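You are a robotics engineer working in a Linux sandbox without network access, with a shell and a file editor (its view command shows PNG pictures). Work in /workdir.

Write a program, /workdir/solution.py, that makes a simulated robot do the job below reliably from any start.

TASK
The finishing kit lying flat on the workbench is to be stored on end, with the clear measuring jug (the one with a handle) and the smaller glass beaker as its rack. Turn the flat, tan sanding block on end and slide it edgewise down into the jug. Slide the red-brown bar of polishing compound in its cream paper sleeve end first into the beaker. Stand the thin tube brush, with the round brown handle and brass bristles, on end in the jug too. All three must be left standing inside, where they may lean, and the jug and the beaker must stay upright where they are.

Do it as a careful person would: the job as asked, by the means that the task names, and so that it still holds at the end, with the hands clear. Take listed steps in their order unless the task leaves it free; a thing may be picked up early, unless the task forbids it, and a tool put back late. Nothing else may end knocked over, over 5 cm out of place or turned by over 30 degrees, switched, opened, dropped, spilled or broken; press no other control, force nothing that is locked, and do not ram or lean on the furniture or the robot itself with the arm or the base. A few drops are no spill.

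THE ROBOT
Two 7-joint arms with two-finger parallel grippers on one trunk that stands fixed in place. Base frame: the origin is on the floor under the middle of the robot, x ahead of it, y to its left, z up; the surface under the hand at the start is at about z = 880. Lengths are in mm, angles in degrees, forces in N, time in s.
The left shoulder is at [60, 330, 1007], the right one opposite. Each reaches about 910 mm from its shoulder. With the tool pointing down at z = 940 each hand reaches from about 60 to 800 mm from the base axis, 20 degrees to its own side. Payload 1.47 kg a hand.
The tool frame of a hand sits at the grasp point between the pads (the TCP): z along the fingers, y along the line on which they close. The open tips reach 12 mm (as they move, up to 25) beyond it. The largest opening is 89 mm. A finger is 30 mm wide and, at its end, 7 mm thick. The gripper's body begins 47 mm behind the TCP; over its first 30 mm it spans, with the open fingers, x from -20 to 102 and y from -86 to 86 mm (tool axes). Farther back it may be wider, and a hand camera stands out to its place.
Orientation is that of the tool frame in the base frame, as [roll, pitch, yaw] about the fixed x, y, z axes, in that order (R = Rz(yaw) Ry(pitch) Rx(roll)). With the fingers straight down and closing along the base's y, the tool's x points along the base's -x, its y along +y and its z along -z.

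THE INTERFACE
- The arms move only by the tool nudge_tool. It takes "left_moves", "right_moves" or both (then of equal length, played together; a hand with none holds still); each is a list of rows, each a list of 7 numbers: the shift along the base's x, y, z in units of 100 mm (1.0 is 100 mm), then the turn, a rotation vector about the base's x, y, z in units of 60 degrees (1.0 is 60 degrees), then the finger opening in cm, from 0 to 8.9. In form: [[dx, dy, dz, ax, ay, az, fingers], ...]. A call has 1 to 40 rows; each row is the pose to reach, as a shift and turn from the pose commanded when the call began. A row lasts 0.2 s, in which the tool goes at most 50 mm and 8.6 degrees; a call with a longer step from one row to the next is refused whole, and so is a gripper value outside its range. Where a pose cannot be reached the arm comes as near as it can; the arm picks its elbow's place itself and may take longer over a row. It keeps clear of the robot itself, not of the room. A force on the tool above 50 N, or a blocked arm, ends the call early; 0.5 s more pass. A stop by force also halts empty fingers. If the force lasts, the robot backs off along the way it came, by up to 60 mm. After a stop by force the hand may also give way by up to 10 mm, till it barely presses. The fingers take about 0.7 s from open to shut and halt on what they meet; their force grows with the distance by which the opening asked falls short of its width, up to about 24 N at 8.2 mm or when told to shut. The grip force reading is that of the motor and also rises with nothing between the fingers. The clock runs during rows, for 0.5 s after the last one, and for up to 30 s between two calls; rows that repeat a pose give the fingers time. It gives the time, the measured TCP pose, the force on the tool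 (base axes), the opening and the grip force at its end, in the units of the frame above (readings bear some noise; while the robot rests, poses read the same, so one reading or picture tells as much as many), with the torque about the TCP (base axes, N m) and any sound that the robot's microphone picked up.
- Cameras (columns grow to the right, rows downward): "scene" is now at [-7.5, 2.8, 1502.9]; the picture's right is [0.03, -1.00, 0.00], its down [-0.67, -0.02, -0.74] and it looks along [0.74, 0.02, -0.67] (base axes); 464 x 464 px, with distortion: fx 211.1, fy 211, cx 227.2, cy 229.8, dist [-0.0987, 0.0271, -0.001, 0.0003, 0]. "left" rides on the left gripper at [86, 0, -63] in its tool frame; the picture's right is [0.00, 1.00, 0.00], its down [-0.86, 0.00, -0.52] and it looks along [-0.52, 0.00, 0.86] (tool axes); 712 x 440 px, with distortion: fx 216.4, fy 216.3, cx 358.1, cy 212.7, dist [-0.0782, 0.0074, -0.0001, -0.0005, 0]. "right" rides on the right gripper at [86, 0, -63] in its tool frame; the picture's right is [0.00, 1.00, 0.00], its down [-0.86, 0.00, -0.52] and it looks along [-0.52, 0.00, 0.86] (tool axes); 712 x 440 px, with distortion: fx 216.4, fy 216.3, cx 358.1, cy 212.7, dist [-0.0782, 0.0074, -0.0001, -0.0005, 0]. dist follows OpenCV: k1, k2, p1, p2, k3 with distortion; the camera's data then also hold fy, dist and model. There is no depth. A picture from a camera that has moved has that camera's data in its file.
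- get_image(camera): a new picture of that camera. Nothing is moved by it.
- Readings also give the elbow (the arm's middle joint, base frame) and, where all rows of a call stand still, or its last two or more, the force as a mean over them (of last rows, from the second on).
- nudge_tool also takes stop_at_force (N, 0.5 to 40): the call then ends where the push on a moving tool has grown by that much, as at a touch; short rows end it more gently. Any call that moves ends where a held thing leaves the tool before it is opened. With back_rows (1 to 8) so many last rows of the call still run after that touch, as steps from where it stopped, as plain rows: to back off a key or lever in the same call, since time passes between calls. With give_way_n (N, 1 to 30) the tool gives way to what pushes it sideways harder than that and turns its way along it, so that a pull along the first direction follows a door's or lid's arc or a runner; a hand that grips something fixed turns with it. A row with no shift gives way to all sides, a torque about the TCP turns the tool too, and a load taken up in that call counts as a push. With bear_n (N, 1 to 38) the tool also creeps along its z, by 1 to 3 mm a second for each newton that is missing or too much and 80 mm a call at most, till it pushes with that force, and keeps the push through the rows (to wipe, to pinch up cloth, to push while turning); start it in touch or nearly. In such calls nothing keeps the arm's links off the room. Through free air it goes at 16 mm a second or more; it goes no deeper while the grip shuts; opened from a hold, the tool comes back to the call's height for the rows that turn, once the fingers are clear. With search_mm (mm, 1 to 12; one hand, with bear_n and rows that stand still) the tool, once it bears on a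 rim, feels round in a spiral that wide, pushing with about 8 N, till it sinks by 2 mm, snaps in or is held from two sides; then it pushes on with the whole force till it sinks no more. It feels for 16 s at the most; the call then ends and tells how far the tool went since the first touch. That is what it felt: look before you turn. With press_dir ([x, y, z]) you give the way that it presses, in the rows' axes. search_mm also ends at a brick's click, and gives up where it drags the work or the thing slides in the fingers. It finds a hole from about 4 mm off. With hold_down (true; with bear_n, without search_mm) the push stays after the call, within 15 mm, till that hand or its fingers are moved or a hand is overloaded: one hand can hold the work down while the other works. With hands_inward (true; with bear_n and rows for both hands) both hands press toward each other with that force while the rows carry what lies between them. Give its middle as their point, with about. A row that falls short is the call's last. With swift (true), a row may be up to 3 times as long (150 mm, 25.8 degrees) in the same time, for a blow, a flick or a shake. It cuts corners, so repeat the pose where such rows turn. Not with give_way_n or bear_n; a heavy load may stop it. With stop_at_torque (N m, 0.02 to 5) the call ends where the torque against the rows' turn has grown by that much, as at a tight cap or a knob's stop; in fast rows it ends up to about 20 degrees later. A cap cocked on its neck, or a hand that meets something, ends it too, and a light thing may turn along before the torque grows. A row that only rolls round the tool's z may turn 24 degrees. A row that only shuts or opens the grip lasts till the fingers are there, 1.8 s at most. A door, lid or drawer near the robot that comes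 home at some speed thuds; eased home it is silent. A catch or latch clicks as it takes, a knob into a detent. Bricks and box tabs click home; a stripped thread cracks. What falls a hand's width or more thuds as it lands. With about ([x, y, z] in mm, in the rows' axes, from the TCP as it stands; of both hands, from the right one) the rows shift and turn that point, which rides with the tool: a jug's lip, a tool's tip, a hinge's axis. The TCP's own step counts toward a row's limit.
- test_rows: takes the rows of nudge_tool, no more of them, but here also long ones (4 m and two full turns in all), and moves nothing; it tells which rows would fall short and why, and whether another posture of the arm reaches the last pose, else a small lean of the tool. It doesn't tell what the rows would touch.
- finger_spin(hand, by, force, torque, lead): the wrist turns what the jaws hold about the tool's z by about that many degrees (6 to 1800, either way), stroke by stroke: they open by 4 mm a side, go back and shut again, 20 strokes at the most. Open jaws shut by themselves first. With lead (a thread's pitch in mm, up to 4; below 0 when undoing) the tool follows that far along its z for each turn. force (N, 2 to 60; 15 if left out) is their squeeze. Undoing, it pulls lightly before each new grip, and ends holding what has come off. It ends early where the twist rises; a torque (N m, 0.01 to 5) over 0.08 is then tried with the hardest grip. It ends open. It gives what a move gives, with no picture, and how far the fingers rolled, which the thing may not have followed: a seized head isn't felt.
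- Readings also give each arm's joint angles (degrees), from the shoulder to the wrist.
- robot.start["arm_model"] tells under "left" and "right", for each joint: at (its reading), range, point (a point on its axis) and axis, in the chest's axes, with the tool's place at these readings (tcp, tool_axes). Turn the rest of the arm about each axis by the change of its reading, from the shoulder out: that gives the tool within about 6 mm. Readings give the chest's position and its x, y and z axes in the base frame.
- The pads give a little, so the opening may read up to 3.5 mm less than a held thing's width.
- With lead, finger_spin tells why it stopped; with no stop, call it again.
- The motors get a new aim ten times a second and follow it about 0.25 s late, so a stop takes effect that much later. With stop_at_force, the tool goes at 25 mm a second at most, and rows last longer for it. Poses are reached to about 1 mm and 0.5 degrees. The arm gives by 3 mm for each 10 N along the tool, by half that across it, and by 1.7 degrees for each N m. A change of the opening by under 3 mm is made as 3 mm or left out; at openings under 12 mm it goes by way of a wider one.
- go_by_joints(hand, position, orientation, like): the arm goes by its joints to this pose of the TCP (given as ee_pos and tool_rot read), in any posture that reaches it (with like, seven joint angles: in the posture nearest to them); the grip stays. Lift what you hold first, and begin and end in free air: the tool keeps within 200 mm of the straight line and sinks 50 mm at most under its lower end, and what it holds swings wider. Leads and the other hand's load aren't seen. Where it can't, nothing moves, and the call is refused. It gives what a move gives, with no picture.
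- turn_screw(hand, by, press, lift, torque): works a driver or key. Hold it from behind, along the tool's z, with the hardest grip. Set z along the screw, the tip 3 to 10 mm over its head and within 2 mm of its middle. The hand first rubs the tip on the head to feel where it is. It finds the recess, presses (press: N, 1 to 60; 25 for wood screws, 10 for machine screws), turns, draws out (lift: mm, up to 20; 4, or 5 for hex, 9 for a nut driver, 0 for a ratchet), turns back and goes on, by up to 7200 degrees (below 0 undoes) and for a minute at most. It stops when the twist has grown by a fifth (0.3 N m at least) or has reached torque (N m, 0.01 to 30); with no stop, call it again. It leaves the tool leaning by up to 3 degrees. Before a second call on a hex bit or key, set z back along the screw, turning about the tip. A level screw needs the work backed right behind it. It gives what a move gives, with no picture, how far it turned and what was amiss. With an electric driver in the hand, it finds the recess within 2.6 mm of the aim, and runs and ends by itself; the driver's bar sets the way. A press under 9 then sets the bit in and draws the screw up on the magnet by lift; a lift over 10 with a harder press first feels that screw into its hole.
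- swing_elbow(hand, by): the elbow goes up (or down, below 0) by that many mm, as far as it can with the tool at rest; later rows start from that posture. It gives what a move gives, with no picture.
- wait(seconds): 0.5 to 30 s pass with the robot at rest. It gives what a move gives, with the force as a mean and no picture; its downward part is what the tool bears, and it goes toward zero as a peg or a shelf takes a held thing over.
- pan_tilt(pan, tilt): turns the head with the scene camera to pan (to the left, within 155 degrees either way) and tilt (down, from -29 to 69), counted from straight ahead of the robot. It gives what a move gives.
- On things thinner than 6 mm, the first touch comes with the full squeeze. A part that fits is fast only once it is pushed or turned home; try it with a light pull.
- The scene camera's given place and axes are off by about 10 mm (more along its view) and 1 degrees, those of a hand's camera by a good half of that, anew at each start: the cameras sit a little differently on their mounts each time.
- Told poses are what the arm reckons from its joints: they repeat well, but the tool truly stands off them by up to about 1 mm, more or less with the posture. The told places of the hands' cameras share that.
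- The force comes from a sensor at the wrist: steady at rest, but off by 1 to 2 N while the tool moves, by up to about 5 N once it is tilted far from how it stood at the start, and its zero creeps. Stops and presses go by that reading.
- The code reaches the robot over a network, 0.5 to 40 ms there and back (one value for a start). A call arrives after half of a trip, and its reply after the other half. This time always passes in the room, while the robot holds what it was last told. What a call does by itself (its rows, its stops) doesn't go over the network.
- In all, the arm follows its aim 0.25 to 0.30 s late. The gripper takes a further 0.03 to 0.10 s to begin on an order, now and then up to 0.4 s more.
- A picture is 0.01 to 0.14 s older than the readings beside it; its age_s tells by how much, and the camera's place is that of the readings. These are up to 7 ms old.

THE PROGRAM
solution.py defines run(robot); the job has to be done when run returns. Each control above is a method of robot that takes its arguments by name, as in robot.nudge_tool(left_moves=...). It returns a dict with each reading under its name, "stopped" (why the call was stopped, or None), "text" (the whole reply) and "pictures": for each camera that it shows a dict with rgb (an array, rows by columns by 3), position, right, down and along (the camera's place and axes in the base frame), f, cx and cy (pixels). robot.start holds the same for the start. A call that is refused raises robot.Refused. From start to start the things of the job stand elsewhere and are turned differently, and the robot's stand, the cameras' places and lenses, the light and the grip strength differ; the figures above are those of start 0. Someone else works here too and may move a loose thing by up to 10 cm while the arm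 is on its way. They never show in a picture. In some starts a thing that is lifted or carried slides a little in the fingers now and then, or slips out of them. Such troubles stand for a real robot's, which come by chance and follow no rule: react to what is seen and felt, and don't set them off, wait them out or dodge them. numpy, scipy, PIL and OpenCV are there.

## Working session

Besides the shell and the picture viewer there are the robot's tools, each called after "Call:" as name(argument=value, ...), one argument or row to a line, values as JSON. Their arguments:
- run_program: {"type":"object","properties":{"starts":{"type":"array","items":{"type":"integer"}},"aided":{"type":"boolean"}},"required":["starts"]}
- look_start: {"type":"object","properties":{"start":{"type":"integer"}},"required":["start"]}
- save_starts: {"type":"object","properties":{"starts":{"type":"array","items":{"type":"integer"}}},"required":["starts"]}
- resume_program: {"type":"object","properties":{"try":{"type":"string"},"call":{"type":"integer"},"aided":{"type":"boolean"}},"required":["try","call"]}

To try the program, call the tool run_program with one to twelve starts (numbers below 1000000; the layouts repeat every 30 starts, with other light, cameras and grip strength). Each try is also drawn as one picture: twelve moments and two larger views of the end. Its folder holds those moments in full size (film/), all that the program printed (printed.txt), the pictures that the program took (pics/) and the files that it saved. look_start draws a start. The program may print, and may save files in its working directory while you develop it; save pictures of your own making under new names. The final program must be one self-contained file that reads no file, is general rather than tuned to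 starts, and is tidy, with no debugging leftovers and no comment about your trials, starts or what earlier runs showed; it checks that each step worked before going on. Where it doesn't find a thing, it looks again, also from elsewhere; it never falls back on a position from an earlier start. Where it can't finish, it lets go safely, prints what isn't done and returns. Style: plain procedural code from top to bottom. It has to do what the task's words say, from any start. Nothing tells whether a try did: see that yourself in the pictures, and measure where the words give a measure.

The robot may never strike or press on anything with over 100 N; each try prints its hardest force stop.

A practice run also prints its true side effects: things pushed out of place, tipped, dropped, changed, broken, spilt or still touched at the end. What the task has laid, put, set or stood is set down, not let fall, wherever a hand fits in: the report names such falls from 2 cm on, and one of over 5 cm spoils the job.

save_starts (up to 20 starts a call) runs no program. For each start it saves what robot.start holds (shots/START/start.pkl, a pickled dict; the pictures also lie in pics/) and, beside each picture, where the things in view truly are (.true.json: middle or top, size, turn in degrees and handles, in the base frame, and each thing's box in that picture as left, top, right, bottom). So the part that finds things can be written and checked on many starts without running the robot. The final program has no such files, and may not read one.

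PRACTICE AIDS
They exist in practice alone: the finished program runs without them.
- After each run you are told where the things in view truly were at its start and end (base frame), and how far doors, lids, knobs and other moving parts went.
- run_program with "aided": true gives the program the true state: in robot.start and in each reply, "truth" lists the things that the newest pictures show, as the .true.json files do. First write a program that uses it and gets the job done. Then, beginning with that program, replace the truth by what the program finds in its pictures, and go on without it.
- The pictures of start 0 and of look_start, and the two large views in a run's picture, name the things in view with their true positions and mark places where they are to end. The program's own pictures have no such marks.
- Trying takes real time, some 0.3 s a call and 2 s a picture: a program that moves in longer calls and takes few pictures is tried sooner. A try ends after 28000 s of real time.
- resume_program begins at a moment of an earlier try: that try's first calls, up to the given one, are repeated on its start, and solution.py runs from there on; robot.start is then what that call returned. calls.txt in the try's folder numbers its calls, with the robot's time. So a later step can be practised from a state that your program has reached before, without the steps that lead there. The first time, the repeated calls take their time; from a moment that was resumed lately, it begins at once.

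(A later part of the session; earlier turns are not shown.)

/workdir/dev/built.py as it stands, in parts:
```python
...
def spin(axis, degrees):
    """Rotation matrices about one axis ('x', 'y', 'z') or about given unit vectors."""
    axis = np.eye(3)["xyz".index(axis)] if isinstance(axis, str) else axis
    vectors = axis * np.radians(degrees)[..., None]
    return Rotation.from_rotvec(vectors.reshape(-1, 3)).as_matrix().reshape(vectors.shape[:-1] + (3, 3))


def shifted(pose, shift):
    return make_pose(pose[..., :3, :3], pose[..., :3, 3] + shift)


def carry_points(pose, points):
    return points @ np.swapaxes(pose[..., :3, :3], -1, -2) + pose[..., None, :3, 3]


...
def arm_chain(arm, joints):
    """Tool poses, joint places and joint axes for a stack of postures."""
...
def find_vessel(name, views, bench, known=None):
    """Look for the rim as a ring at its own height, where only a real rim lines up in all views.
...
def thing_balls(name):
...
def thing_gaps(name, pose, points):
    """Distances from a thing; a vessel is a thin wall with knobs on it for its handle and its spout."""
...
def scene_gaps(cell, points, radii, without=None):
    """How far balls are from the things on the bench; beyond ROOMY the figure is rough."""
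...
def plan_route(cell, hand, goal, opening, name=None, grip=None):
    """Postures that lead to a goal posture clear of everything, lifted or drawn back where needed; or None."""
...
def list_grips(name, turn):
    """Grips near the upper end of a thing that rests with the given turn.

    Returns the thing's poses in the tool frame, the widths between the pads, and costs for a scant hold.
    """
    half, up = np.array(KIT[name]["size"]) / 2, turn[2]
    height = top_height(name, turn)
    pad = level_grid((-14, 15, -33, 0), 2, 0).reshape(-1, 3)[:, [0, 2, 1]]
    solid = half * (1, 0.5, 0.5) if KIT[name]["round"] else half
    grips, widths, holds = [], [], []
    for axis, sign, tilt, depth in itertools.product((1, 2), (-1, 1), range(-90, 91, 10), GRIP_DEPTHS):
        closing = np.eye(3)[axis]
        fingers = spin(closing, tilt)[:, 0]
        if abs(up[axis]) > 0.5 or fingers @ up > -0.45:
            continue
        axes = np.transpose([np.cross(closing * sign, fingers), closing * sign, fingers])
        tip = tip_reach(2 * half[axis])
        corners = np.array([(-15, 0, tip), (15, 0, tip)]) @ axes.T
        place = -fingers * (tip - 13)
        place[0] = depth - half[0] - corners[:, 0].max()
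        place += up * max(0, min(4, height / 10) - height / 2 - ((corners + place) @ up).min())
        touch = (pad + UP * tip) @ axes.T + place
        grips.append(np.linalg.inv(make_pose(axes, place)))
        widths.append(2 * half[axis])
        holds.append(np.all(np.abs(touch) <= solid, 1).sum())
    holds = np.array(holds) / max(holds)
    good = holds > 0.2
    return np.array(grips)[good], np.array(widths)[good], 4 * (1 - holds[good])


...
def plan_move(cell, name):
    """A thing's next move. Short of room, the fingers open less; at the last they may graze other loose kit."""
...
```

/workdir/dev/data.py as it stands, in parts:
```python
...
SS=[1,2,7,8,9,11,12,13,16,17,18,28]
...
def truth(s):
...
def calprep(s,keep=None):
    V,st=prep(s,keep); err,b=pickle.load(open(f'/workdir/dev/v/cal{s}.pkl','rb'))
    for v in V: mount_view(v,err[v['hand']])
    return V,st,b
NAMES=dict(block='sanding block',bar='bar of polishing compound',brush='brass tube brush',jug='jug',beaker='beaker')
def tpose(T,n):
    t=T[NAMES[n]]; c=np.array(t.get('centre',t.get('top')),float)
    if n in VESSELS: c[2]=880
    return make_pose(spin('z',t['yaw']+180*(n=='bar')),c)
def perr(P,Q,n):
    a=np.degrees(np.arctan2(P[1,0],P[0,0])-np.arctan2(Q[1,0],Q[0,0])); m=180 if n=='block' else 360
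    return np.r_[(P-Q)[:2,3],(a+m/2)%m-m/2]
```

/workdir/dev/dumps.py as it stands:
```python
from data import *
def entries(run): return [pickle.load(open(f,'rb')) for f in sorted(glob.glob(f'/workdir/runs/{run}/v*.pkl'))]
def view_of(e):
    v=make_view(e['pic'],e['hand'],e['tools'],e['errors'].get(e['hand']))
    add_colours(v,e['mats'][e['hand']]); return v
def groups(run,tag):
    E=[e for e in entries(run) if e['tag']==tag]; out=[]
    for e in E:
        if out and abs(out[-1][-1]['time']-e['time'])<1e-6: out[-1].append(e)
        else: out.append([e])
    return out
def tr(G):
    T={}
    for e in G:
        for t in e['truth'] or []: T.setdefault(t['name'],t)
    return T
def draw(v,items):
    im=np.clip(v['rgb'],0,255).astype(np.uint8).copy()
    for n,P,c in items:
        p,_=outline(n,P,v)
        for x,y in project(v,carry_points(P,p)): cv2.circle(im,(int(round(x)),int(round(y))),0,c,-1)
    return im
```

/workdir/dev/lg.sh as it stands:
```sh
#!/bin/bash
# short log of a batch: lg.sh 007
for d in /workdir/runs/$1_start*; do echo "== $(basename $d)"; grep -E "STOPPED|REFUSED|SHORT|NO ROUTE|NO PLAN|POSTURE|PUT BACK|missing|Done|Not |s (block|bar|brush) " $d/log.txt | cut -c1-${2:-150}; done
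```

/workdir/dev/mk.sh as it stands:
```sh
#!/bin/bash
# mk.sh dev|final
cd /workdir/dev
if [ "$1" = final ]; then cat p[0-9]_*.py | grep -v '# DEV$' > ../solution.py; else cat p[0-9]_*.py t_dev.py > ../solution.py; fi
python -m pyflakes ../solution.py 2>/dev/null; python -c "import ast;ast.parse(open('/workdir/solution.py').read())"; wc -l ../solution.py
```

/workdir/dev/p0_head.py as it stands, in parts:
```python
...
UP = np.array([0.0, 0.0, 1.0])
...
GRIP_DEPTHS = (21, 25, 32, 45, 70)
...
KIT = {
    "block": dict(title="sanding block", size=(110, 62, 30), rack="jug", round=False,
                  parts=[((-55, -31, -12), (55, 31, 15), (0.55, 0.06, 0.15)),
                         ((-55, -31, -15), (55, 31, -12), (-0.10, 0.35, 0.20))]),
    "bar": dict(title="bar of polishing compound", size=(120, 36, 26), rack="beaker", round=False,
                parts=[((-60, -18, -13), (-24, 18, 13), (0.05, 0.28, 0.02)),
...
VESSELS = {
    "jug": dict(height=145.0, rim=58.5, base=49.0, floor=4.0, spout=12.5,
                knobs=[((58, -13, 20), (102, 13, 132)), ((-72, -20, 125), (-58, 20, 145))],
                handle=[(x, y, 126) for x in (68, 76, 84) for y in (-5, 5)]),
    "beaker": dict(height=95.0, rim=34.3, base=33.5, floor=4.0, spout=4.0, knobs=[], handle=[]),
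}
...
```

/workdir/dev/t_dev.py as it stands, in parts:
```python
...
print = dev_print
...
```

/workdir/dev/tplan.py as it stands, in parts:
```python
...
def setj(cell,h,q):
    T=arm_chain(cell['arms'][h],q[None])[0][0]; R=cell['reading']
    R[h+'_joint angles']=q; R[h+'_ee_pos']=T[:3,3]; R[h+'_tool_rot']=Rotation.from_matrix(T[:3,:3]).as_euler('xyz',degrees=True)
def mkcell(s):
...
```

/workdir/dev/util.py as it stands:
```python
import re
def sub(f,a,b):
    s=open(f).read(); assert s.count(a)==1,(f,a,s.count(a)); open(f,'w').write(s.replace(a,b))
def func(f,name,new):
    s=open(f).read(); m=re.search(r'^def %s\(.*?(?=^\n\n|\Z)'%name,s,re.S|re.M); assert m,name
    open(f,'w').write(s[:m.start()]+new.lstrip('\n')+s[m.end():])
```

```bash
cd /workdir/dev; python - <<'E'
from util import *
sub('p0_head.py','spout=4.0, knobs=[], handle=[]','spout=0.0, knobs=[], handle=[]')
sub('p4_plan.py','range(-90, 91, 10), GRIP_DEPTHS','range(-130, 131, 10), GRIP_DEPTHS')
E
cat > a.py <<'E'
from dumps import *
import built; built.print=lambda *a:None
out=[]
for s in SS:
    V,st,b=calprep(s); T=truth(s)
    p2,sc2=find_vessel('beaker',V,b)
    out.append((round(float(sc2),2),round(float(np.hypot(*perr(p2,tpose(T,'beaker'),'beaker')[:2])),1)))
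print(out)
E
python a.py
cat > tshuf.py <<'E'
from tplan import *
warnings.filterwarnings("ignore")
def gaps(P):
    g={}
    for n in KIT:
        pts=np.float32(carry_points(P[n],thing_balls(n)[:,:3]))
        for o in P:
            if o!=n: g[n,o]=min(thing_gaps(o,P[o],pts+np.float32(UP*z)).min() for z in ((0,130) if o in VESSELS else (0,)))
    g['v']=np.linalg.norm(P['jug'][:3,3]-P['beaker'][:3,3])
    return g
L=[{n:tpose(truth(s),n) for n in NAMES} for s in range(30)]
G=[gaps(P) for P in L]; least=min(v for g in G for v in g.values())
if len(sys.argv)<2: print('least gap',sorted(round(min(g.values())) for g in G)); sys.exit()
for seed in map(int,sys.argv[1:]):
    rng=np.random.default_rng(seed); s=rng.choice(SS); cell=mkcell(s)
    while True:
        P={n:shifted(L[rng.integers(30)][n],(*rng.uniform(-20,20,2),0)) for n in NAMES}
        for n in P: P[n][:3,:3]=spin('z',rng.uniform(0,360))
        if min(gaps(P).values())<least or gaps(P)['v']<200: continue
        e=dict(cell,poses={})
        if all(scene_gaps(e,P[n][None,:3,3]*(1,1,0)+UP*890,0)[0]>(75 if n!='jug' else 90) and P[n][0,3]>cell['front']+(20 if n in KIT else 10) for n in P): break
    cell['poses']=P; out=[]; t=time.time(); bad=False
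    for name in KIT:
        for k in range(3):
            m=plan_move(cell,name)
            if not m: out.append(name+' NO PLAN'); bad=True; break
            h=m['hand']; r1=plan_route(cell,h,m['joints'],min(89,m['width']+m['spare'])); setj(cell,h,m['joints'])
            r2=plan_route(cell,h,m['goal_joints'],m['width'],name,m['grip']); setj(cell,h,m['goal_joints'])
            cell['poses'][name]=m['goal']
            if m['stores']: cell['states'][name]='stored'
            r4=plan_route(cell,h,cell['rest'][h],m['width']+8); setj(cell,h,cell['rest'][h])
            r=''.join('X' if r is None else '' for r in (r1,r2,r4)); bad|=bool(r) or (k==2 and not m['stores'])
            out.append('%s%s%s%.0f%s%s'%(name[:2],h[0].upper(),'!' if m['stores'] else '_',m['cost'],r,'t'*(m['spare']<30)))
            if m['stores']: break
    print(seed,'BAD' if bad else '',' '.join(out),'%.0fs'%(time.time()-t),flush=True)
E
python tshuf.py; timeout 560 python tshuf.py $(seq 0 19) > /tmp/o1 2>&1 & timeout 560 python tshuf.py $(seq 20 39) > /tmp/o2 2>&1; wait; cat /tmp/o1 /tmp/o2 | paste - -
```

```text
[(0.64, 1.6), (0.6, 0.4), (0.59, 0.5), (0.69, 0.6), (0.57, 1.9), (0.62, 1.0), (0.66, 1.0), (0.58, 1.2), (0.6, 1.2), (0.64, 0.8), (0.64, 0.2), (0.63, 1.1)]
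least gap [18, 19, 21, 22, 22, 25, 25, 27, 27, 28, 33, 34, 35, 42, 42, 42, 47, 49, 50, 52, 53, 54, 56, 60, 61, 61, 62, 65, 77, 89]
0  blR_1 blR!4 baL_1 baL!3 brR_-1 brR!3 21s	1  blR_1 blR!4 baL!4 brR!3 8s
2  blR_1 blR!4 baL!3 brL!3 7s	3  blR_3 blR!5 baL!3 brL_-1 brL!3 10s
4  blR_2 blR!4 baL!3 brL_1 brL!3 10s	5  blR_1 blR!4 baL!4 brR_1 brR!2 11s
6  blR_1 blR!4 baL!4 brR!2 9s	7  blR_0 blR!3 baL!4 brR!2 9s
8 BAD blR_2 blR!4 baL!4 brush NO PLAN 14s	9  blR_0 blR!3 baL!4 brR!2 8s
10  blR_2 blR!5 baL!4 brL!3 6s	11  blR_1 blR!4 baL!4 brR!6 7s
12  blR_1 blR!3 baL!4 brR!4 8s	13  blR_0 blR!3 baL!4 brL!3 9s
14  blR_0 blR!3 baL!4 brL_-0 brR!2 14s	15  blR_-0 blR!3 baL!4 brR!3 11s
16  blR_0 blR!3 baL!4 brR!2 9s	17  blR_1 blR!4 baL!6 brL!3 5s
18  blR_1 blR!4 baL!4 brL_-0 brL!2 10s	19  blR_-0 blR!3 baL!3 brL!3 8s
20  blR_1 blR!4 baL!4 brL!6 6s	21  blR_1 blR!4 baL!4 brL!3 9s
22  blL_3 blR!4 baL!6 brR!3 7s	23  blR_1 blR!4 baL!3 brR!2 7s
24  blR_1 blR!4 baL!4 brL_-1 brR!2 11s	25  blR_1 blR!5 baL!4 brL!3 7s
26  blR_1 blR!3 baL!4 brR!3 8s	27  blR_2 blR!4 baL!4 brL!3 6s
28  blR_1 blR!4 baL!4 brR!3 8s	29  blL_0 blR!2 baL!4 brR!3 11s
30  blR_1 blR!3 baL!4 brL!3 8s	31  blR_2 blR!5 baL!3 brR!3 7s
32  blR_0 blR!3 baL_3 baL!3 brL!3 13s	33  blR_1 blR!4 baL!4 brL!6 7s
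34  blR_2 blR!5 baL!4 brR!2 7s	35  blR_1 blR!4 baL!4 brL!2 9s
36  blR_1 blR!4 baL!4 brL!3 7s	37  blR_0 blR!3 baL!4 brR!3 10s
38  blR_5 blR!4 baL_3 baL!3 brR!3 13s	39  blR_1 blR!3 baL!4 brL!5 8s
```

```bash
cd /workdir/dev
sed 's/^    cell\[.poses.\]=P; out=.*/&; print({n:(p[:2,3].round(),round(np.degrees(np.arctan2(p[1,0],p[0,0])))) for n,p in P.items()},s,{k:round(float(v)) for k,v in gaps(P).items() if k[0]=="brush"})/' tshuf.py > a.py; python a.py 8; ./mk.sh dev
```

```text
{'block': (array([ 580., -351.]), -113), 'bar': (array([584., 434.]), 91), 'brush': (array([657.,   7.]), -158), 'jug': (array([699., -88.]), -46), 'beaker': (array([649., 258.]), 133)} 16 {('brush', 'block'): 266, ('brush', 'bar'): 362, ('brush', 'jug'): 29, ('brush', 'beaker'): 201}
8 BAD blR_2 blR!4 baL!4 brush NO PLAN 13s
1421 ../solution.py
```

Call:
run_program(
  starts=[72,73,89,99],
  aided=true,
)

```text
start 72: the program ran to its end; ended at 360 s after 255 calls; force stops 0; side effects: none; picture: runs/009_start72/film.png
truly, at the start (base frame, mm): sanding block middle [513.0, -311.0, 895.0], turned -135.0 degrees; jug top [674.0, -193.0, 884.0], turned -90.0 degrees; bar of polishing compound middle [508.0, -4.0, 893.0], turned 3.0 degrees; beaker top [552.0, 158.0, 884.0], turned 93.0 degrees; brass tube brush middle [561.0, 95.0, 887.0], turned -180.0 degrees; bristles of the tube brush middle [495.0, 97.0, 889.0], slid to -0.0 (shut 0.0, open 3.0); bristles of the tube brush middle [495.0, 92.0, 889.0], slid to -0.0 (shut 0.0, open 3.0); bristles of the tube brush middle [495.0, 92.0, 885.0], slid to -0.0 (shut 0.0, open 3.0); lab beaker middle [552.0, 156.0, 927.0], turned 93.0 degrees; steel parts tray middle [590.0, -630.0, 891.0], turned -86.0 degrees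; wire brush middle [520.0, -880.0, 900.0], turned -84.0 degrees; threaded pipe nipple middle [738.0, 147.0, 886.0], turned -77.0 degrees; threaded pipe nipple middle [743.0, 135.0, 886.0], turned -77.0 degrees; threaded pipe nipple middle [749.0, 124.0, 886.0], turned -77.0 degrees; threaded pipe nipple middle [752.0, 110.0, 886.0], turned -81.0 degrees; threaded pipe nipple middle [753.0, 97.0, 886.0], turned -81.0 degrees
truly, at the end (base frame, mm): sanding block middle [674.0, -192.0, 939.0], turned -76.0 degrees; jug top [674.0, -193.0, 884.0], turned -90.0 degrees; bar of polishing compound middle [551.0, 158.0, 944.0], turned -100.0 degrees; beaker top [552.0, 158.0, 884.0], turned 93.0 degrees; brass tube brush middle [694.0, -219.0, 972.0], turned 10.0 degrees; lab beaker middle [552.0, 156.0, 927.0], turned 93.0 degrees; measuring jug middle [674.0, -208.0, 952.0], turned -90.0 degrees; clamp ram middle [790.0, -380.0, 1050.0], slid to 0.0 (shut 0.0, open 32.0); clamp lever middle [810.0, -358.0, 1090.0], turned to 0.0 degrees (shut 0.0, open 90.0); hand pump middle [780.0, -480.0, 1003.0], slid to -0.0 (shut 0.0, open 40.0); sealing pad middle [790.0, -380.0, 983.0], slid to -0.0 (shut 0.0, open 13.0); steel parts tray middle [590.0, -630.0, 891.0], turned -86.0 degrees; vent button middle [770.0, -435.0, 912.0], slid to -0.0 (shut 0.0, open 4.0)
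truly, parts that move: bristles of the tube brush slides from 0 (shut) to 3 (open) mm: -0 at the start, -0 to -0 on the way, -0 at the end; hand pump slides from 0 (shut) to 40 (open) mm: -0 at the start, -0 to -0 on the way, -0 at the end; clamp ram slides from 0 (shut) to 32 (open) mm: 0 at the start, 0 to 0 on the way, 0 at the end; clamp lever turns from 0 (shut) to 90 (open) degrees: 0 at the start, 0 to 0 on the way, 0 at the end; sealing pad slides from 0 (shut) to 13 (open) mm: -0 at the start, -0 to -0 on the way, -0 at the end; vent button slides from 0 (shut) to 4 (open) mm: -0 at the start, -0 to -0 on the way, -0 at the end; cleaner timer turns from 0 (shut) to 270 (open) degrees: 0 at the start, 0 to 0 on the way, 0 at the end; gauge needle turns from 0 (shut) to 275 (open) degrees: -0 at the start, -0 to -0 on the way, -0 at the end

start 73: the program ran to its end; ended at 325 s after 234 calls; force stops 0; side effects: none; picture: runs/009_start73/film.png
truly, at the start (base frame, mm): sanding block middle [598.0, -26.0, 895.0], turned -3.0 degrees; jug top [562.0, -187.0, 884.0], turned -12.0 degrees; bar of polishing compound middle [538.0, 332.0, 893.0], turned 48.0 degrees; beaker top [502.0, 89.0, 884.0], turned 22.0 degrees; brass tube brush middle [617.0, 158.0, 887.0], turned 91.0 degrees; lab beaker middle [500.0, 88.0, 927.0], turned 22.0 degrees; measuring jug middle [576.0, -190.0, 952.0], turned -12.0 degrees; bristles of the tube brush middle [614.0, 224.0, 889.0], slid to -0.0 (shut 0.0, open 3.0); bristles of the tube brush middle [618.0, 224.0, 889.0], slid to -0.0 (shut 0.0, open 3.0); bristles of the tube brush middle [614.0, 224.0, 885.0], slid to -0.0 (shut 0.0, open 3.0); threaded pipe nipple middle [738.0, 147.0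, 886.0], turned -77.0 degrees; threaded pipe nipple middle [743.0, 135.0, 886.0], turned -77.0 degrees; threaded pipe nipple middle [749.0, 124.0, 886.0], turned -77.0 degrees; threaded pipe nipple middle [752.0, 110.0, 886.0], turned -81.0 degrees; threaded pipe nipple middle [753.0, 97.0, 886.0], turned -81.0 degrees; threaded pipe nipple middle [779.0, 164.0, 886.0], turned -73.0 degrees
truly, at the end (base frame, mm): sanding block middle [563.0, -186.0, 939.0], turned -39.0 degrees; jug top [562.0, -187.0, 884.0], turned -12.0 degrees; bar of polishing compound middle [501.0, 90.0, 944.0], turned 172.0 degrees; beaker top [502.0, 89.0, 884.0], turned 22.0 degrees; brass tube brush middle [551.0, -217.0, 972.0], turned 63.0 degrees; measuring jug middle [576.0, -190.0, 952.0], turned -12.0 degrees; lab beaker middle [500.0, 88.0, 927.0], turned 22.0 degrees; clamp ram middle [790.0, -380.0, 1050.0], slid to 0.0 (shut 0.0, open 32.0); clamp lever middle [810.0, -358.0, 1090.0], turned to 0.0 degrees (shut 0.0, open 90.0); hand pump middle [780.0, -480.0, 1003.0], slid to -0.0 (shut 0.0, open 40.0); sealing pad middle [790.0, -380.0, 983.0], slid to -0.0 (shut 0.0, open 13.0); steel parts tray middle [590.0, -630.0, 891.0], turned -86.0 degrees; vent button middle [770.0, -435.0, 912.0], slid to -0.0 (shut 0.0, open 4.0)
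truly, parts that move: bristles of the tube brush slides from 0 (shut) to 3 (open) mm: -0 at the start, -0 to -0 on the way, -0 at the end; clamp lever turns from 0 (shut) to 90 (open) degrees: 0 at the start, 0 to 0 on the way, 0 at the end; clamp ram slides from 0 (shut) to 32 (open) mm: 0 at the start, 0 to 0 on the way, 0 at the end; sealing pad slides from 0 (shut) to 13 (open) mm: -0 at the start, -0 to -0 on the way, -0 at the end; hand pump slides from 0 (shut) to 40 (open) mm: -0 at the start, -0 to -0 on the way, -0 at the end; vent button slides from 0 (shut) to 4 (open) mm: -0 at the start, -0 to -0 on the way, -0 at the end; cleaner timer turns from 0 (shut) to 270 (open) degrees: 0 at the start, 0 to 0 on the way, 0 at the end; gauge needle turns from 0 (shut) to 275 (open) degrees: -0 at the start, -0 to -0 on the way, -0 at the end

start 89: the program ran to its end; ended at 505 s after 337 calls; force stops 0; side effects: sanding block on the floor; picture: runs/009_start89/film.png
truly, at the start (base frame, mm): sanding block middle [488.0, -98.0, 895.0], turned -25.0 degrees; jug top [640.0, -150.0, 884.0], turned -90.0 degrees; bar of polishing compound middle [418.0, 380.0, 893.0], turned 96.0 degrees; beaker top [609.0, 240.0, 884.0], turned 80.0 degrees; brass tube brush middle [501.0, 13.0, 887.0], turned -156.0 degrees; bristles of the tube brush middle [442.0, -16.0, 889.0], slid to -0.0 (shut 0.0, open 3.0); bristles of the tube brush middle [440.0, -12.0, 889.0], slid to -0.0 (shut 0.0, open 3.0); bristles of the tube brush middle [440.0, -12.0, 885.0], slid to -0.0 (shut 0.0, open 3.0); measuring jug middle [640.0, -165.0, 952.0], turned -90.0 degrees; lab beaker middle [609.0, 238.0, 927.0], turned 80.0 degrees
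truly, at the end (base frame, mm): sanding block middle [-124.0, -325.0, 15.0], turned -171.0 degrees; jug top [640.0, -150.0, 884.0], turned -90.0 degrees; bar of polishing compound middle [608.0, 239.0, 944.0], turned -60.0 degrees; beaker top [609.0, 240.0, 884.0], turned 80.0 degrees; brass tube brush middle [639.0, -151.0, 972.0], turned 138.0 degrees; lab beaker middle [609.0, 238.0, 927.0], turned 80.0 degrees; clamp ram middle [740.0, -380.0, 1050.0], slid to 0.0 (shut 0.0, open 32.0); clamp lever middle [760.0, -358.0, 1090.0], turned to 0.0 degrees (shut 0.0, open 90.0); sealing pad middle [740.0, -380.0, 983.0], slid to -0.0 (shut 0.0, open 13.0); hand pump middle [730.0, -480.0, 1003.0], slid to -0.0 (shut 0.0, open 40.0); measuring jug middle [640.0, -165.0, 952.0], turned -90.0 degrees; bristles of the tube brush middle [637.0, -153.0, 907.0], slid to -0.0 (shut 0.0, open 3.0); vent button middle [720.0, -435.0, 912.0], slid to -0.0 (shut 0.0, open 4.0); bristles of the tube brush middle [641.0, -153.0, 906.0], slid to -0.0 (shut 0.0, open 3.0); bristles of the tube brush middle [637.0, -149.0, 907.0], slid to -0.0 (shut 0.0, open 3.0); bristles of the tube brush middle [641.0, -149.0, 906.0], slid to -0.0 (shut 0.0, open 3.0)
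truly, parts that move: bristles of the tube brush slides from 0 (shut) to 3 (open) mm: -0 at the start, -0 to -0 on the way, -0 at the end; clamp lever turns from 0 (shut) to 90 (open) degrees: 0 at the start, 0 to 0 on the way, 0 at the end; clamp ram slides from 0 (shut) to 32 (open) mm: 0 at the start, 0 to 0 on the way, 0 at the end; sealing pad slides from 0 (shut) to 13 (open) mm: -0 at the start, -0 to -0 on the way, -0 at the end; hand pump slides from 0 (shut) to 40 (open) mm: -0 at the start, -0 to -0 on the way, -0 at the end; vent button slides from 0 (shut) to 4 (open) mm: -0 at the start, -0 to -0 on the way, -0 at the end; cleaner timer turns from 0 (shut) to 270 (open) degrees: 0 at the start, 0 to 0 on the way, 0 at the end; gauge needle turns from 0 (shut) to 275 (open) degrees: -0 at the start, -0 to -0 on the way, -0 at the end

start 99: the program ran to its end; ended at 590 s after 400 calls; force stops 0; side effects: none; picture: runs/009_start99/film.png
truly, at the start (base frame, mm): sanding block middle [675.0, -332.0, 895.0], turned 136.0 degrees; jug top [677.0, -122.0, 884.0], turned -85.0 degrees; bar of polishing compound middle [502.0, 280.0, 893.0], turned 101.0 degrees; beaker top [663.0, 247.0, 884.0], turned 148.0 degrees; brass tube brush middle [595.0, 21.0, 887.0], turned -178.0 degrees; steel parts tray middle [590.0, -630.0, 891.0], turned -86.0 degrees; bristles of the tube brush middle [528.0, 21.0, 889.0], slid to -0.0 (shut 0.0, open 3.0); bristles of the tube brush middle [529.0, 16.0, 889.0], slid to -0.0 (shut 0.0, open 3.0); bristles of the tube brush middle [529.0, 16.0, 885.0], slid to -0.0 (shut 0.0, open 3.0); lab beaker middle [665.0, 246.0, 927.0], turned 148.0 degrees
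truly, at the end (base frame, mm): sanding block middle [677.0, -121.0, 939.0], turned -83.0 degrees; jug top [677.0, -122.0, 884.0], turned -85.0 degrees; bar of polishing compound middle [662.0, 247.0, 944.0], turned -38.0 degrees; beaker top [663.0, 247.0, 884.0], turned 148.0 degrees; brass tube brush middle [684.0, -153.0, 972.0], turned 25.0 degrees; lab beaker middle [665.0, 246.0, 927.0], turned 148.0 degrees; clamp ram middle [790.0, -380.0, 1050.0], slid to 0.0 (shut 0.0, open 32.0); clamp lever middle [810.0, -358.0, 1090.0], turned to 0.0 degrees (shut 0.0, open 90.0); measuring jug middle [678.0, -137.0, 952.0], turned -85.0 degrees; hand pump middle [780.0, -480.0, 1003.0], slid to -0.0 (shut 0.0, open 40.0); sealing pad middle [790.0, -380.0, 983.0], slid to -0.0 (shut 0.0, open 13.0); bristles of the tube brush middle [682.0, -155.0, 906.0], slid to -0.0 (shut 0.0, open 3.0); bristles of the tube brush middle [686.0, -156.0, 906.0], slid to -0.0 (shut 0.0, open 3.0); steel parts tray middle [590.0, -630.0, 891.0], turned -86.0 degrees; vent button middle [770.0, -435.0, 912.0], slid to -0.0 (shut 0.0, open 4.0)
truly, parts that move: bristles of the tube brush slides from 0 (shut) to 3 (open) mm: -0 at the start, -0 to -0 on the way, -0 at the end; hand pump slides from 0 (shut) to 40 (open) mm: -0 at the start, -0 to -0 on the way, -0 at the end; clamp ram slides from 0 (shut) to 32 (open) mm: 0 at the start, 0 to 0 on the way, 0 at the end; clamp lever turns from 0 (shut) to 90 (open) degrees: 0 at the start, 0 to 0 on the way, 0 at the end; sealing pad slides from 0 (shut) to 13 (open) mm: -0 at the start, -0 to -0 on the way, -0 at the end; vent button slides from 0 (shut) to 4 (open) mm: -0 at the start, -0 to -0 on the way, -0 at the end; cleaner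 timer turns from 0 (shut) to 270 (open) degrees: 0 at the start, 0 to 0 on the way, 0 at the end; gauge needle turns from 0 (shut) to 275 (open) degrees: -0 at the start, -0 to -0 on the way, -0 at the end
```

```bash
cd /workdir/dev; ./lg.sh 009 120 | grep -v "s survey"; echo; sed -n '1,/s survey.*missing/p' ../runs/009_start89/log.txt | grep -v "^     " | cut -c1-120; grep -h "again" ../runs/009*/log.txt | awk '{printf "%s%s", $0, (NR%2?" |":"\n")}' | sed 's/  */ /g'
```

```text
== 009_start72
22s block right stage 1.1 50 -40 [ 513. -309.] [ 532. -310.] [-10.  -0.  13.]
92s block right store 3.7 20 20 [ 532. -310.] [ 673. -193.] [-62.   4.  -0.]
161s bar left store 3.7 0 90 [509.  -4.] [551. 157.] [-54.   0.  14.]
203s bar right store 4.5 -10 80 [515. -63.] [552. 157.] [-58.   0.  16.]
278s brush left store 6.4 10 -80 [561.  94.] [ 694. -218.] [-83.  -0.  22.]
Done: all three things stand in their vessels.
== 009_start73
21s block right stage 0.1 0 90 [598. -27.] [ 572. -370.] [-38.   0.   8.]
99s block right store 2.5 0 0 [ 572. -370.] [ 562. -188.] [-59.   0.   0.]
169s bar left store 3.6 0 90 [538. 332.] [502.  89.] [-54.   0.  14.]
242s brush right store 4.6 10 -80 [617. 160.] [ 551. -218.] [-83.  -0.  22.]
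Done: all three things stand in their vessels.
== 009_start89
19s block right stage 0.5 -10 80 [488. -98.] [ 484. -240.] [-28.   0.  11.]
70s block right stage 0.3 0 90 [ 514. -143.] [ 484. -250.] [-38.   0.   8.]
146s block right store 3.2 10 10 [ 484. -250.] [ 640. -151.] [-61.   2.  -0.]
   STOPPED go_by_joints stopped (right hand): the held thing left the tool; the commanded pose is now the measured one
   SHORT right 15.0
303s bar left store 3.7 0 90 [419. 379.] [608. 239.] [-54.   0.  14.]
401s brush left store 2.8 10 -80 [503.  13.] [ 640. -151.] [-76.  -0.  22.]
Not done: the sanding block was not seen in the jug or on the bench.
== 009_start99
26s block right stage 1.3 0 90 [ 676. -332.] [ 532. -220.] [-38.   0.   8.]
70s block right stage 18.9 -10 -10 [ 668. -277.] [ 612. -340.] [-34.  -0.  11.]
134s block right stage 1.1 -10 80 [ 612. -340.] [ 562. -290.] [-28.   0.  11.]
194s block right store 3.8 -20 -20 [ 562. -290.] [ 677. -123.] [-62.   4.   0.]
   STOPPED go_by_joints stopped (right hand): the held thing left the tool; the commanded pose is now the measured one
   SHORT right 26.0
232s block right stage 0.9 0 90 [ 626. -352.] [ 562. -290.] [-38.  12.  -0.]
   STOPPED go_by_joints stopped (right hand): the held thing left the tool; the commanded pose is now the measured one
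   SHORT right 20.0
293s block right stage 1.1 -10 80 [ 638. -381.] [ 532. -230.] [-28.   0.  11.]
367s block right store 3.9 20 20 [ 532. -230.] [ 677. -123.] [-62.  -4.   0.]
436s bar left store 3.7 10 -80 [503. 279.] [663. 246.] [-58.  -0.  16.]
507s brush right store 6.4 10 100 [595.  21.] [ 684. -154.] [-78.   0.  22.]
Done: all three things stand in their vessels.

calibration 2078 0.44 [-2.   2.4 -5.9  0.5 -0.1  0.4  8.1  5.5 -4.6  0.4 -0.7  0.1 -0.2]
19s survey {'jug': 'standing', 'beaker': 'standing', 'block': 'loose', 'bar': 'loose', 'brush': 'loose'}
19s block right stage 0.5 -10 80 [488. -98.] [ 484. -240.] [-28.   0.  11.]
   again block 0.63 1.4 [0.2, 0.31, 0.31, 0.63]
   feel 56.6 of 70.0 True
   again block 0.63 11.5 [0.63, 0.55, 0.28, 0.28, 0.04]
70s survey {'jug': 'standing', 'beaker': 'standing', 'block': 'loose', 'bar': 'loose', 'brush': 'loose'}
70s block right stage 0.3 0 90 [ 514. -143.] [ 484. -250.] [-38.   0.   8.]
   again block 0.62 1.2 [0.18, 0.34, 0.24, 0.62]
   feel 69.9 of 70.0 False
   again block 0.47 1.1 [0.47, 0.29, 0.21, 0.33, 0.46]
   grip 62.0 26.7 [-0.3 -0.8  0. ]
   look 0.6 0.6 230.0 30.0
   in hand 0.65 [-1.2 -0.   1.8] 0.0
   feel 69.6 of 84.0 True
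146s block right store 3.2 10 10 [ 484. -250.] [ 640. -151.] [-61.   2.  -0.]
   again block 0.57 2.8 [0.4, 0.28, 0.29, 0.57]
   feel 70.9 of 70.0 False
   again block 0.34 0.4 [0.34, 0.24, 0.2, 0.18, 0.33]
   grip 30.0 26.5 [-0.1  0.3 -0.2]
   STOPPED go_by_joints stopped (right hand): the held thing left the tool; the commanded pose is now the measured one
   SHORT right 15.0
209s survey {'jug': 'standing', 'beaker': 'standing', 'block': 'missing', 'bar': 'loose', 'brush': 'loose'}
 again block 0.62 2.6 [0.29, 0.0, 0.17, 0.62] | again block 0.58 1.4 [0.4, 0.28, 0.22, 0.0, 0.58]
 again block 0.52 2.2 [0.2, 0.28, 0.22, 0.19, 0.52] | again block 0.3 2.0 [0.17, 0.22, 0.13, 0.23, 0.3]
 again bar 0.66 3.1 [0.27, 0.34, 0.17, 0.66] | again bar 0.53 12.4 [0.53, 0.22, 0.13, 0.3, 0.08]
 again bar 0.69 0.6 [0.33, 0.39, 0.28, 0.69] | again bar 0.57 2.2 [0.24, 0.19, 0.09, 0.57]
 again brush 0.56 0.8 [0.37, 0.22, 0.3, 0.56] | again brush 0.57 1.3 [0.29, 0.36, 0.21, 0.57]
 again block 0.58 1.6 [0.2, 0.18, 0.08, 0.58] | again block 0.36 1.7 [0.32, 0.12, 0.13, 0.16, 0.36]
 again block 0.55 2.6 [0.17, 0.16, 0.25, 0.55] | again block 0.38 1.5 [0.24, 0.12, 0.21, 0.0, 0.38]
 again bar 0.65 1.9 [0.28, 0.31, 0.35, 0.65] | again bar 0.56 2.2 [0.24, 0.36, 0.13, 0.56]
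 again brush 0.6 3.2 [0.45, 0.35, 0.15, 0.6] | again brush 0.61 3.4 [0.5, 0.32, 0.31, 0.61]
 again block 0.63 1.4 [0.2, 0.31, 0.31, 0.63] | again block 0.63 11.5 [0.63, 0.55, 0.28, 0.28, 0.04]
 again block 0.62 1.2 [0.18, 0.34, 0.24, 0.62] | again block 0.47 1.1 [0.47, 0.29, 0.21, 0.33, 0.46]
 again block 0.57 2.8 [0.4, 0.28, 0.29, 0.57] | again block 0.34 0.4 [0.34, 0.24, 0.2, 0.18, 0.33]
 again bar 0.54 1.2 [0.38, 0.18, 0.22, 0.1, 0.54] | again bar 0.59 2.9 [0.35, 0.38, 0.4, 0.16, 0.59]
 again brush 0.6 0.9 [0.42, 0.36, 0.33, 0.6] | again brush 0.55 1.1 [0.55, 0.37, 0.12, 0.53]
 again block 0.49 12.4 [0.49, 0.38, 0.23, 0.19, 0.14] | again block 0.52 0.0 [0.17, 0.13, 0.27, 0.52]
 again block 0.44 1.2 [0.19, 0.11, 0.07, 0.16, 0.44] | again block 0.64 3.0 [0.4, 0.28, 0.13, 0.64]
 again block 0.5 1.5 [0.38, 0.36, 0.39, 0.12, 0.5] | again block 0.54 0.8 [0.26, 0.14, 0.08, 0.29, 0.54]
 again block 0.33 1.2 [0.19, 0.21, 0.16, 0.33, 0.0] | again block 0.59 0.8 [0.2, 0.19, 0.17, 0.59]
 again block 0.28 1.2 [0.13, 0.12, 0.11, 0.15, 0.28] | again block 0.64 0.8 [0.12, 0.22, 0.11, 0.64]
 again block 0.5 1.7 [0.14, 0.13, 0.23, 0.5] | again block 0.6 0.6 [0.16, 0.25, 0.22, 0.6]
 again block 0.56 0.5 [0.25, 0.14, 0.15, 0.56] | again bar 0.59 2.8 [0.18, 0.13, 0.19, 0.59]
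 again bar 0.55 1.1 [0.15, 0.15, 0.22, 0.55] | again brush 0.6 1.2 [0.36, 0.33, 0.23, 0.6]
 again brush 0.57 1.8 [0.13, 0.28, 0.37, 0.57] |
```

```bash
cd /workdir/runs/009_start89; grep -n -E "^(9[5-9]|10[0-9]|11[0-9]|12[0-9]) " calls.txt | cut -d: -f2 | tr '\n' ';'; echo; ls film | head -20; cd /workdir/dev; cat > a.py <<'E'
from dumps import *
for e in entries('009_start89'):
    if 150<e['time']<200 and e['hand']=='right':
        t=tr([e]).get(NAMES['block']); print(e['tag'],round(e['time'],1),t and t['centre'],e['tools'][1][0][:3,3].round())
e=[e for e in entries('009_start89') if e['tag']=='around' and e['name']=='block'][-1]; m=e['move']
from tplan import *
cell=mkcell(89); cell['poses']=e['poses']; setj(cell,'right',m['joints'])
r=plan_route(cell,'right',m['goal_joints'],30,'block',m['grip'])
J=np.vstack([m['joints'],r]); print(J.round()); print((arm_chain(cell['arms']['right'],J)[0]@m['grip'])[:,:3,3].round())
E
python a.py
```

```text
95 137.7 s go_by_joints;96 138.9 s go_by_joints;97 140.3 s go_by_joints;98 141.6 s go_by_joints;99 143.0 s go_by_joints;100 144.4 s go_by_joints;101 145.7 s nudge_tool;102 149.2 s nudge_tool;103 150.8 s go_by_joints;104 152.4 s go_by_joints;105 154.1 s go_by_joints;106 155.7 s go_by_joints;107 155.8 s get_image;108 155.8 s get_image;109 157.2 s nudge_tool;110 160.7 s nudge_tool;111 160.8 s get_image;112 160.8 s get_image;113 163.0 s nudge_tool;114 164.7 s nudge_tool;115 166.2 s go_by_joints;116 167.7 s go_by_joints;117 169.2 s go_by_joints;118 170.7 s go_by_joints;119 172.3 s go_by_joints;120 174.0 s nudge_tool;121 176.5 s nudge_tool;122 176.6 s get_image;123 176.6 s get_image;124 178.4 s nudge_tool;125 178.4 s get_image;126 178.5 s get_image;127 180.8 s nudge_tool;128 180.9 s get_image;129 180.9 s get_image;
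00_0s.png
01_17s.png
02_53s.png
03_70s.png
04_107s.png
05_126s.png
06_157s.png
07_199s.png
08_293s.png
09_351s.png
10_434s.png
11_505s.png
pre 155.7 [484.0, -249.0, 935.0] [ 486. -251. 1066.]
around 160.7 [484.0, -249.0, 935.0] [ 487. -249.  995.]
resurvey 176.5 [-124.0, -325.0, 15.0] [ 430. -140. 1170.]
resurvey 178.4 [-124.0, -325.0, 15.0] [ 621. -140. 1170.]
resurvey 180.8 [-124.0, -325.0, 15.0] [ 620. -338. 1170.]
resurvey 183.3 [-124.0, -325.0, 15.0] [ 430. -362. 1170.]
resurvey 198.8 [-124.0, -325.0, 15.0] [ 450. -479. 1180.]Traceback (most recent call last):
  File "/workdir/dev/a.py", line 7, in <module>
    cell=mkcell(89); cell['poses']=e['poses']; setj(cell,'right',m['joints'])
  File "/workdir/dev/tplan.py", line 9, in mkcell
    st=common.load(s)[0]; T=truth(s)
       ~~~~~~~~~~~^^^
  File "/workdir/dev/common.py", line 3, in load
    st=pickle.load(open(f'/workdir/shots/{s}/start.pkl','rb'))
                   ~~~~^^^^^^^^^^^^^^^^^^^^^^^^^^^^^^^^^^^^^^
FileNotFoundError: [Errno 2] No such file or directory: '/workdir/shots/89/start.pkl'
```

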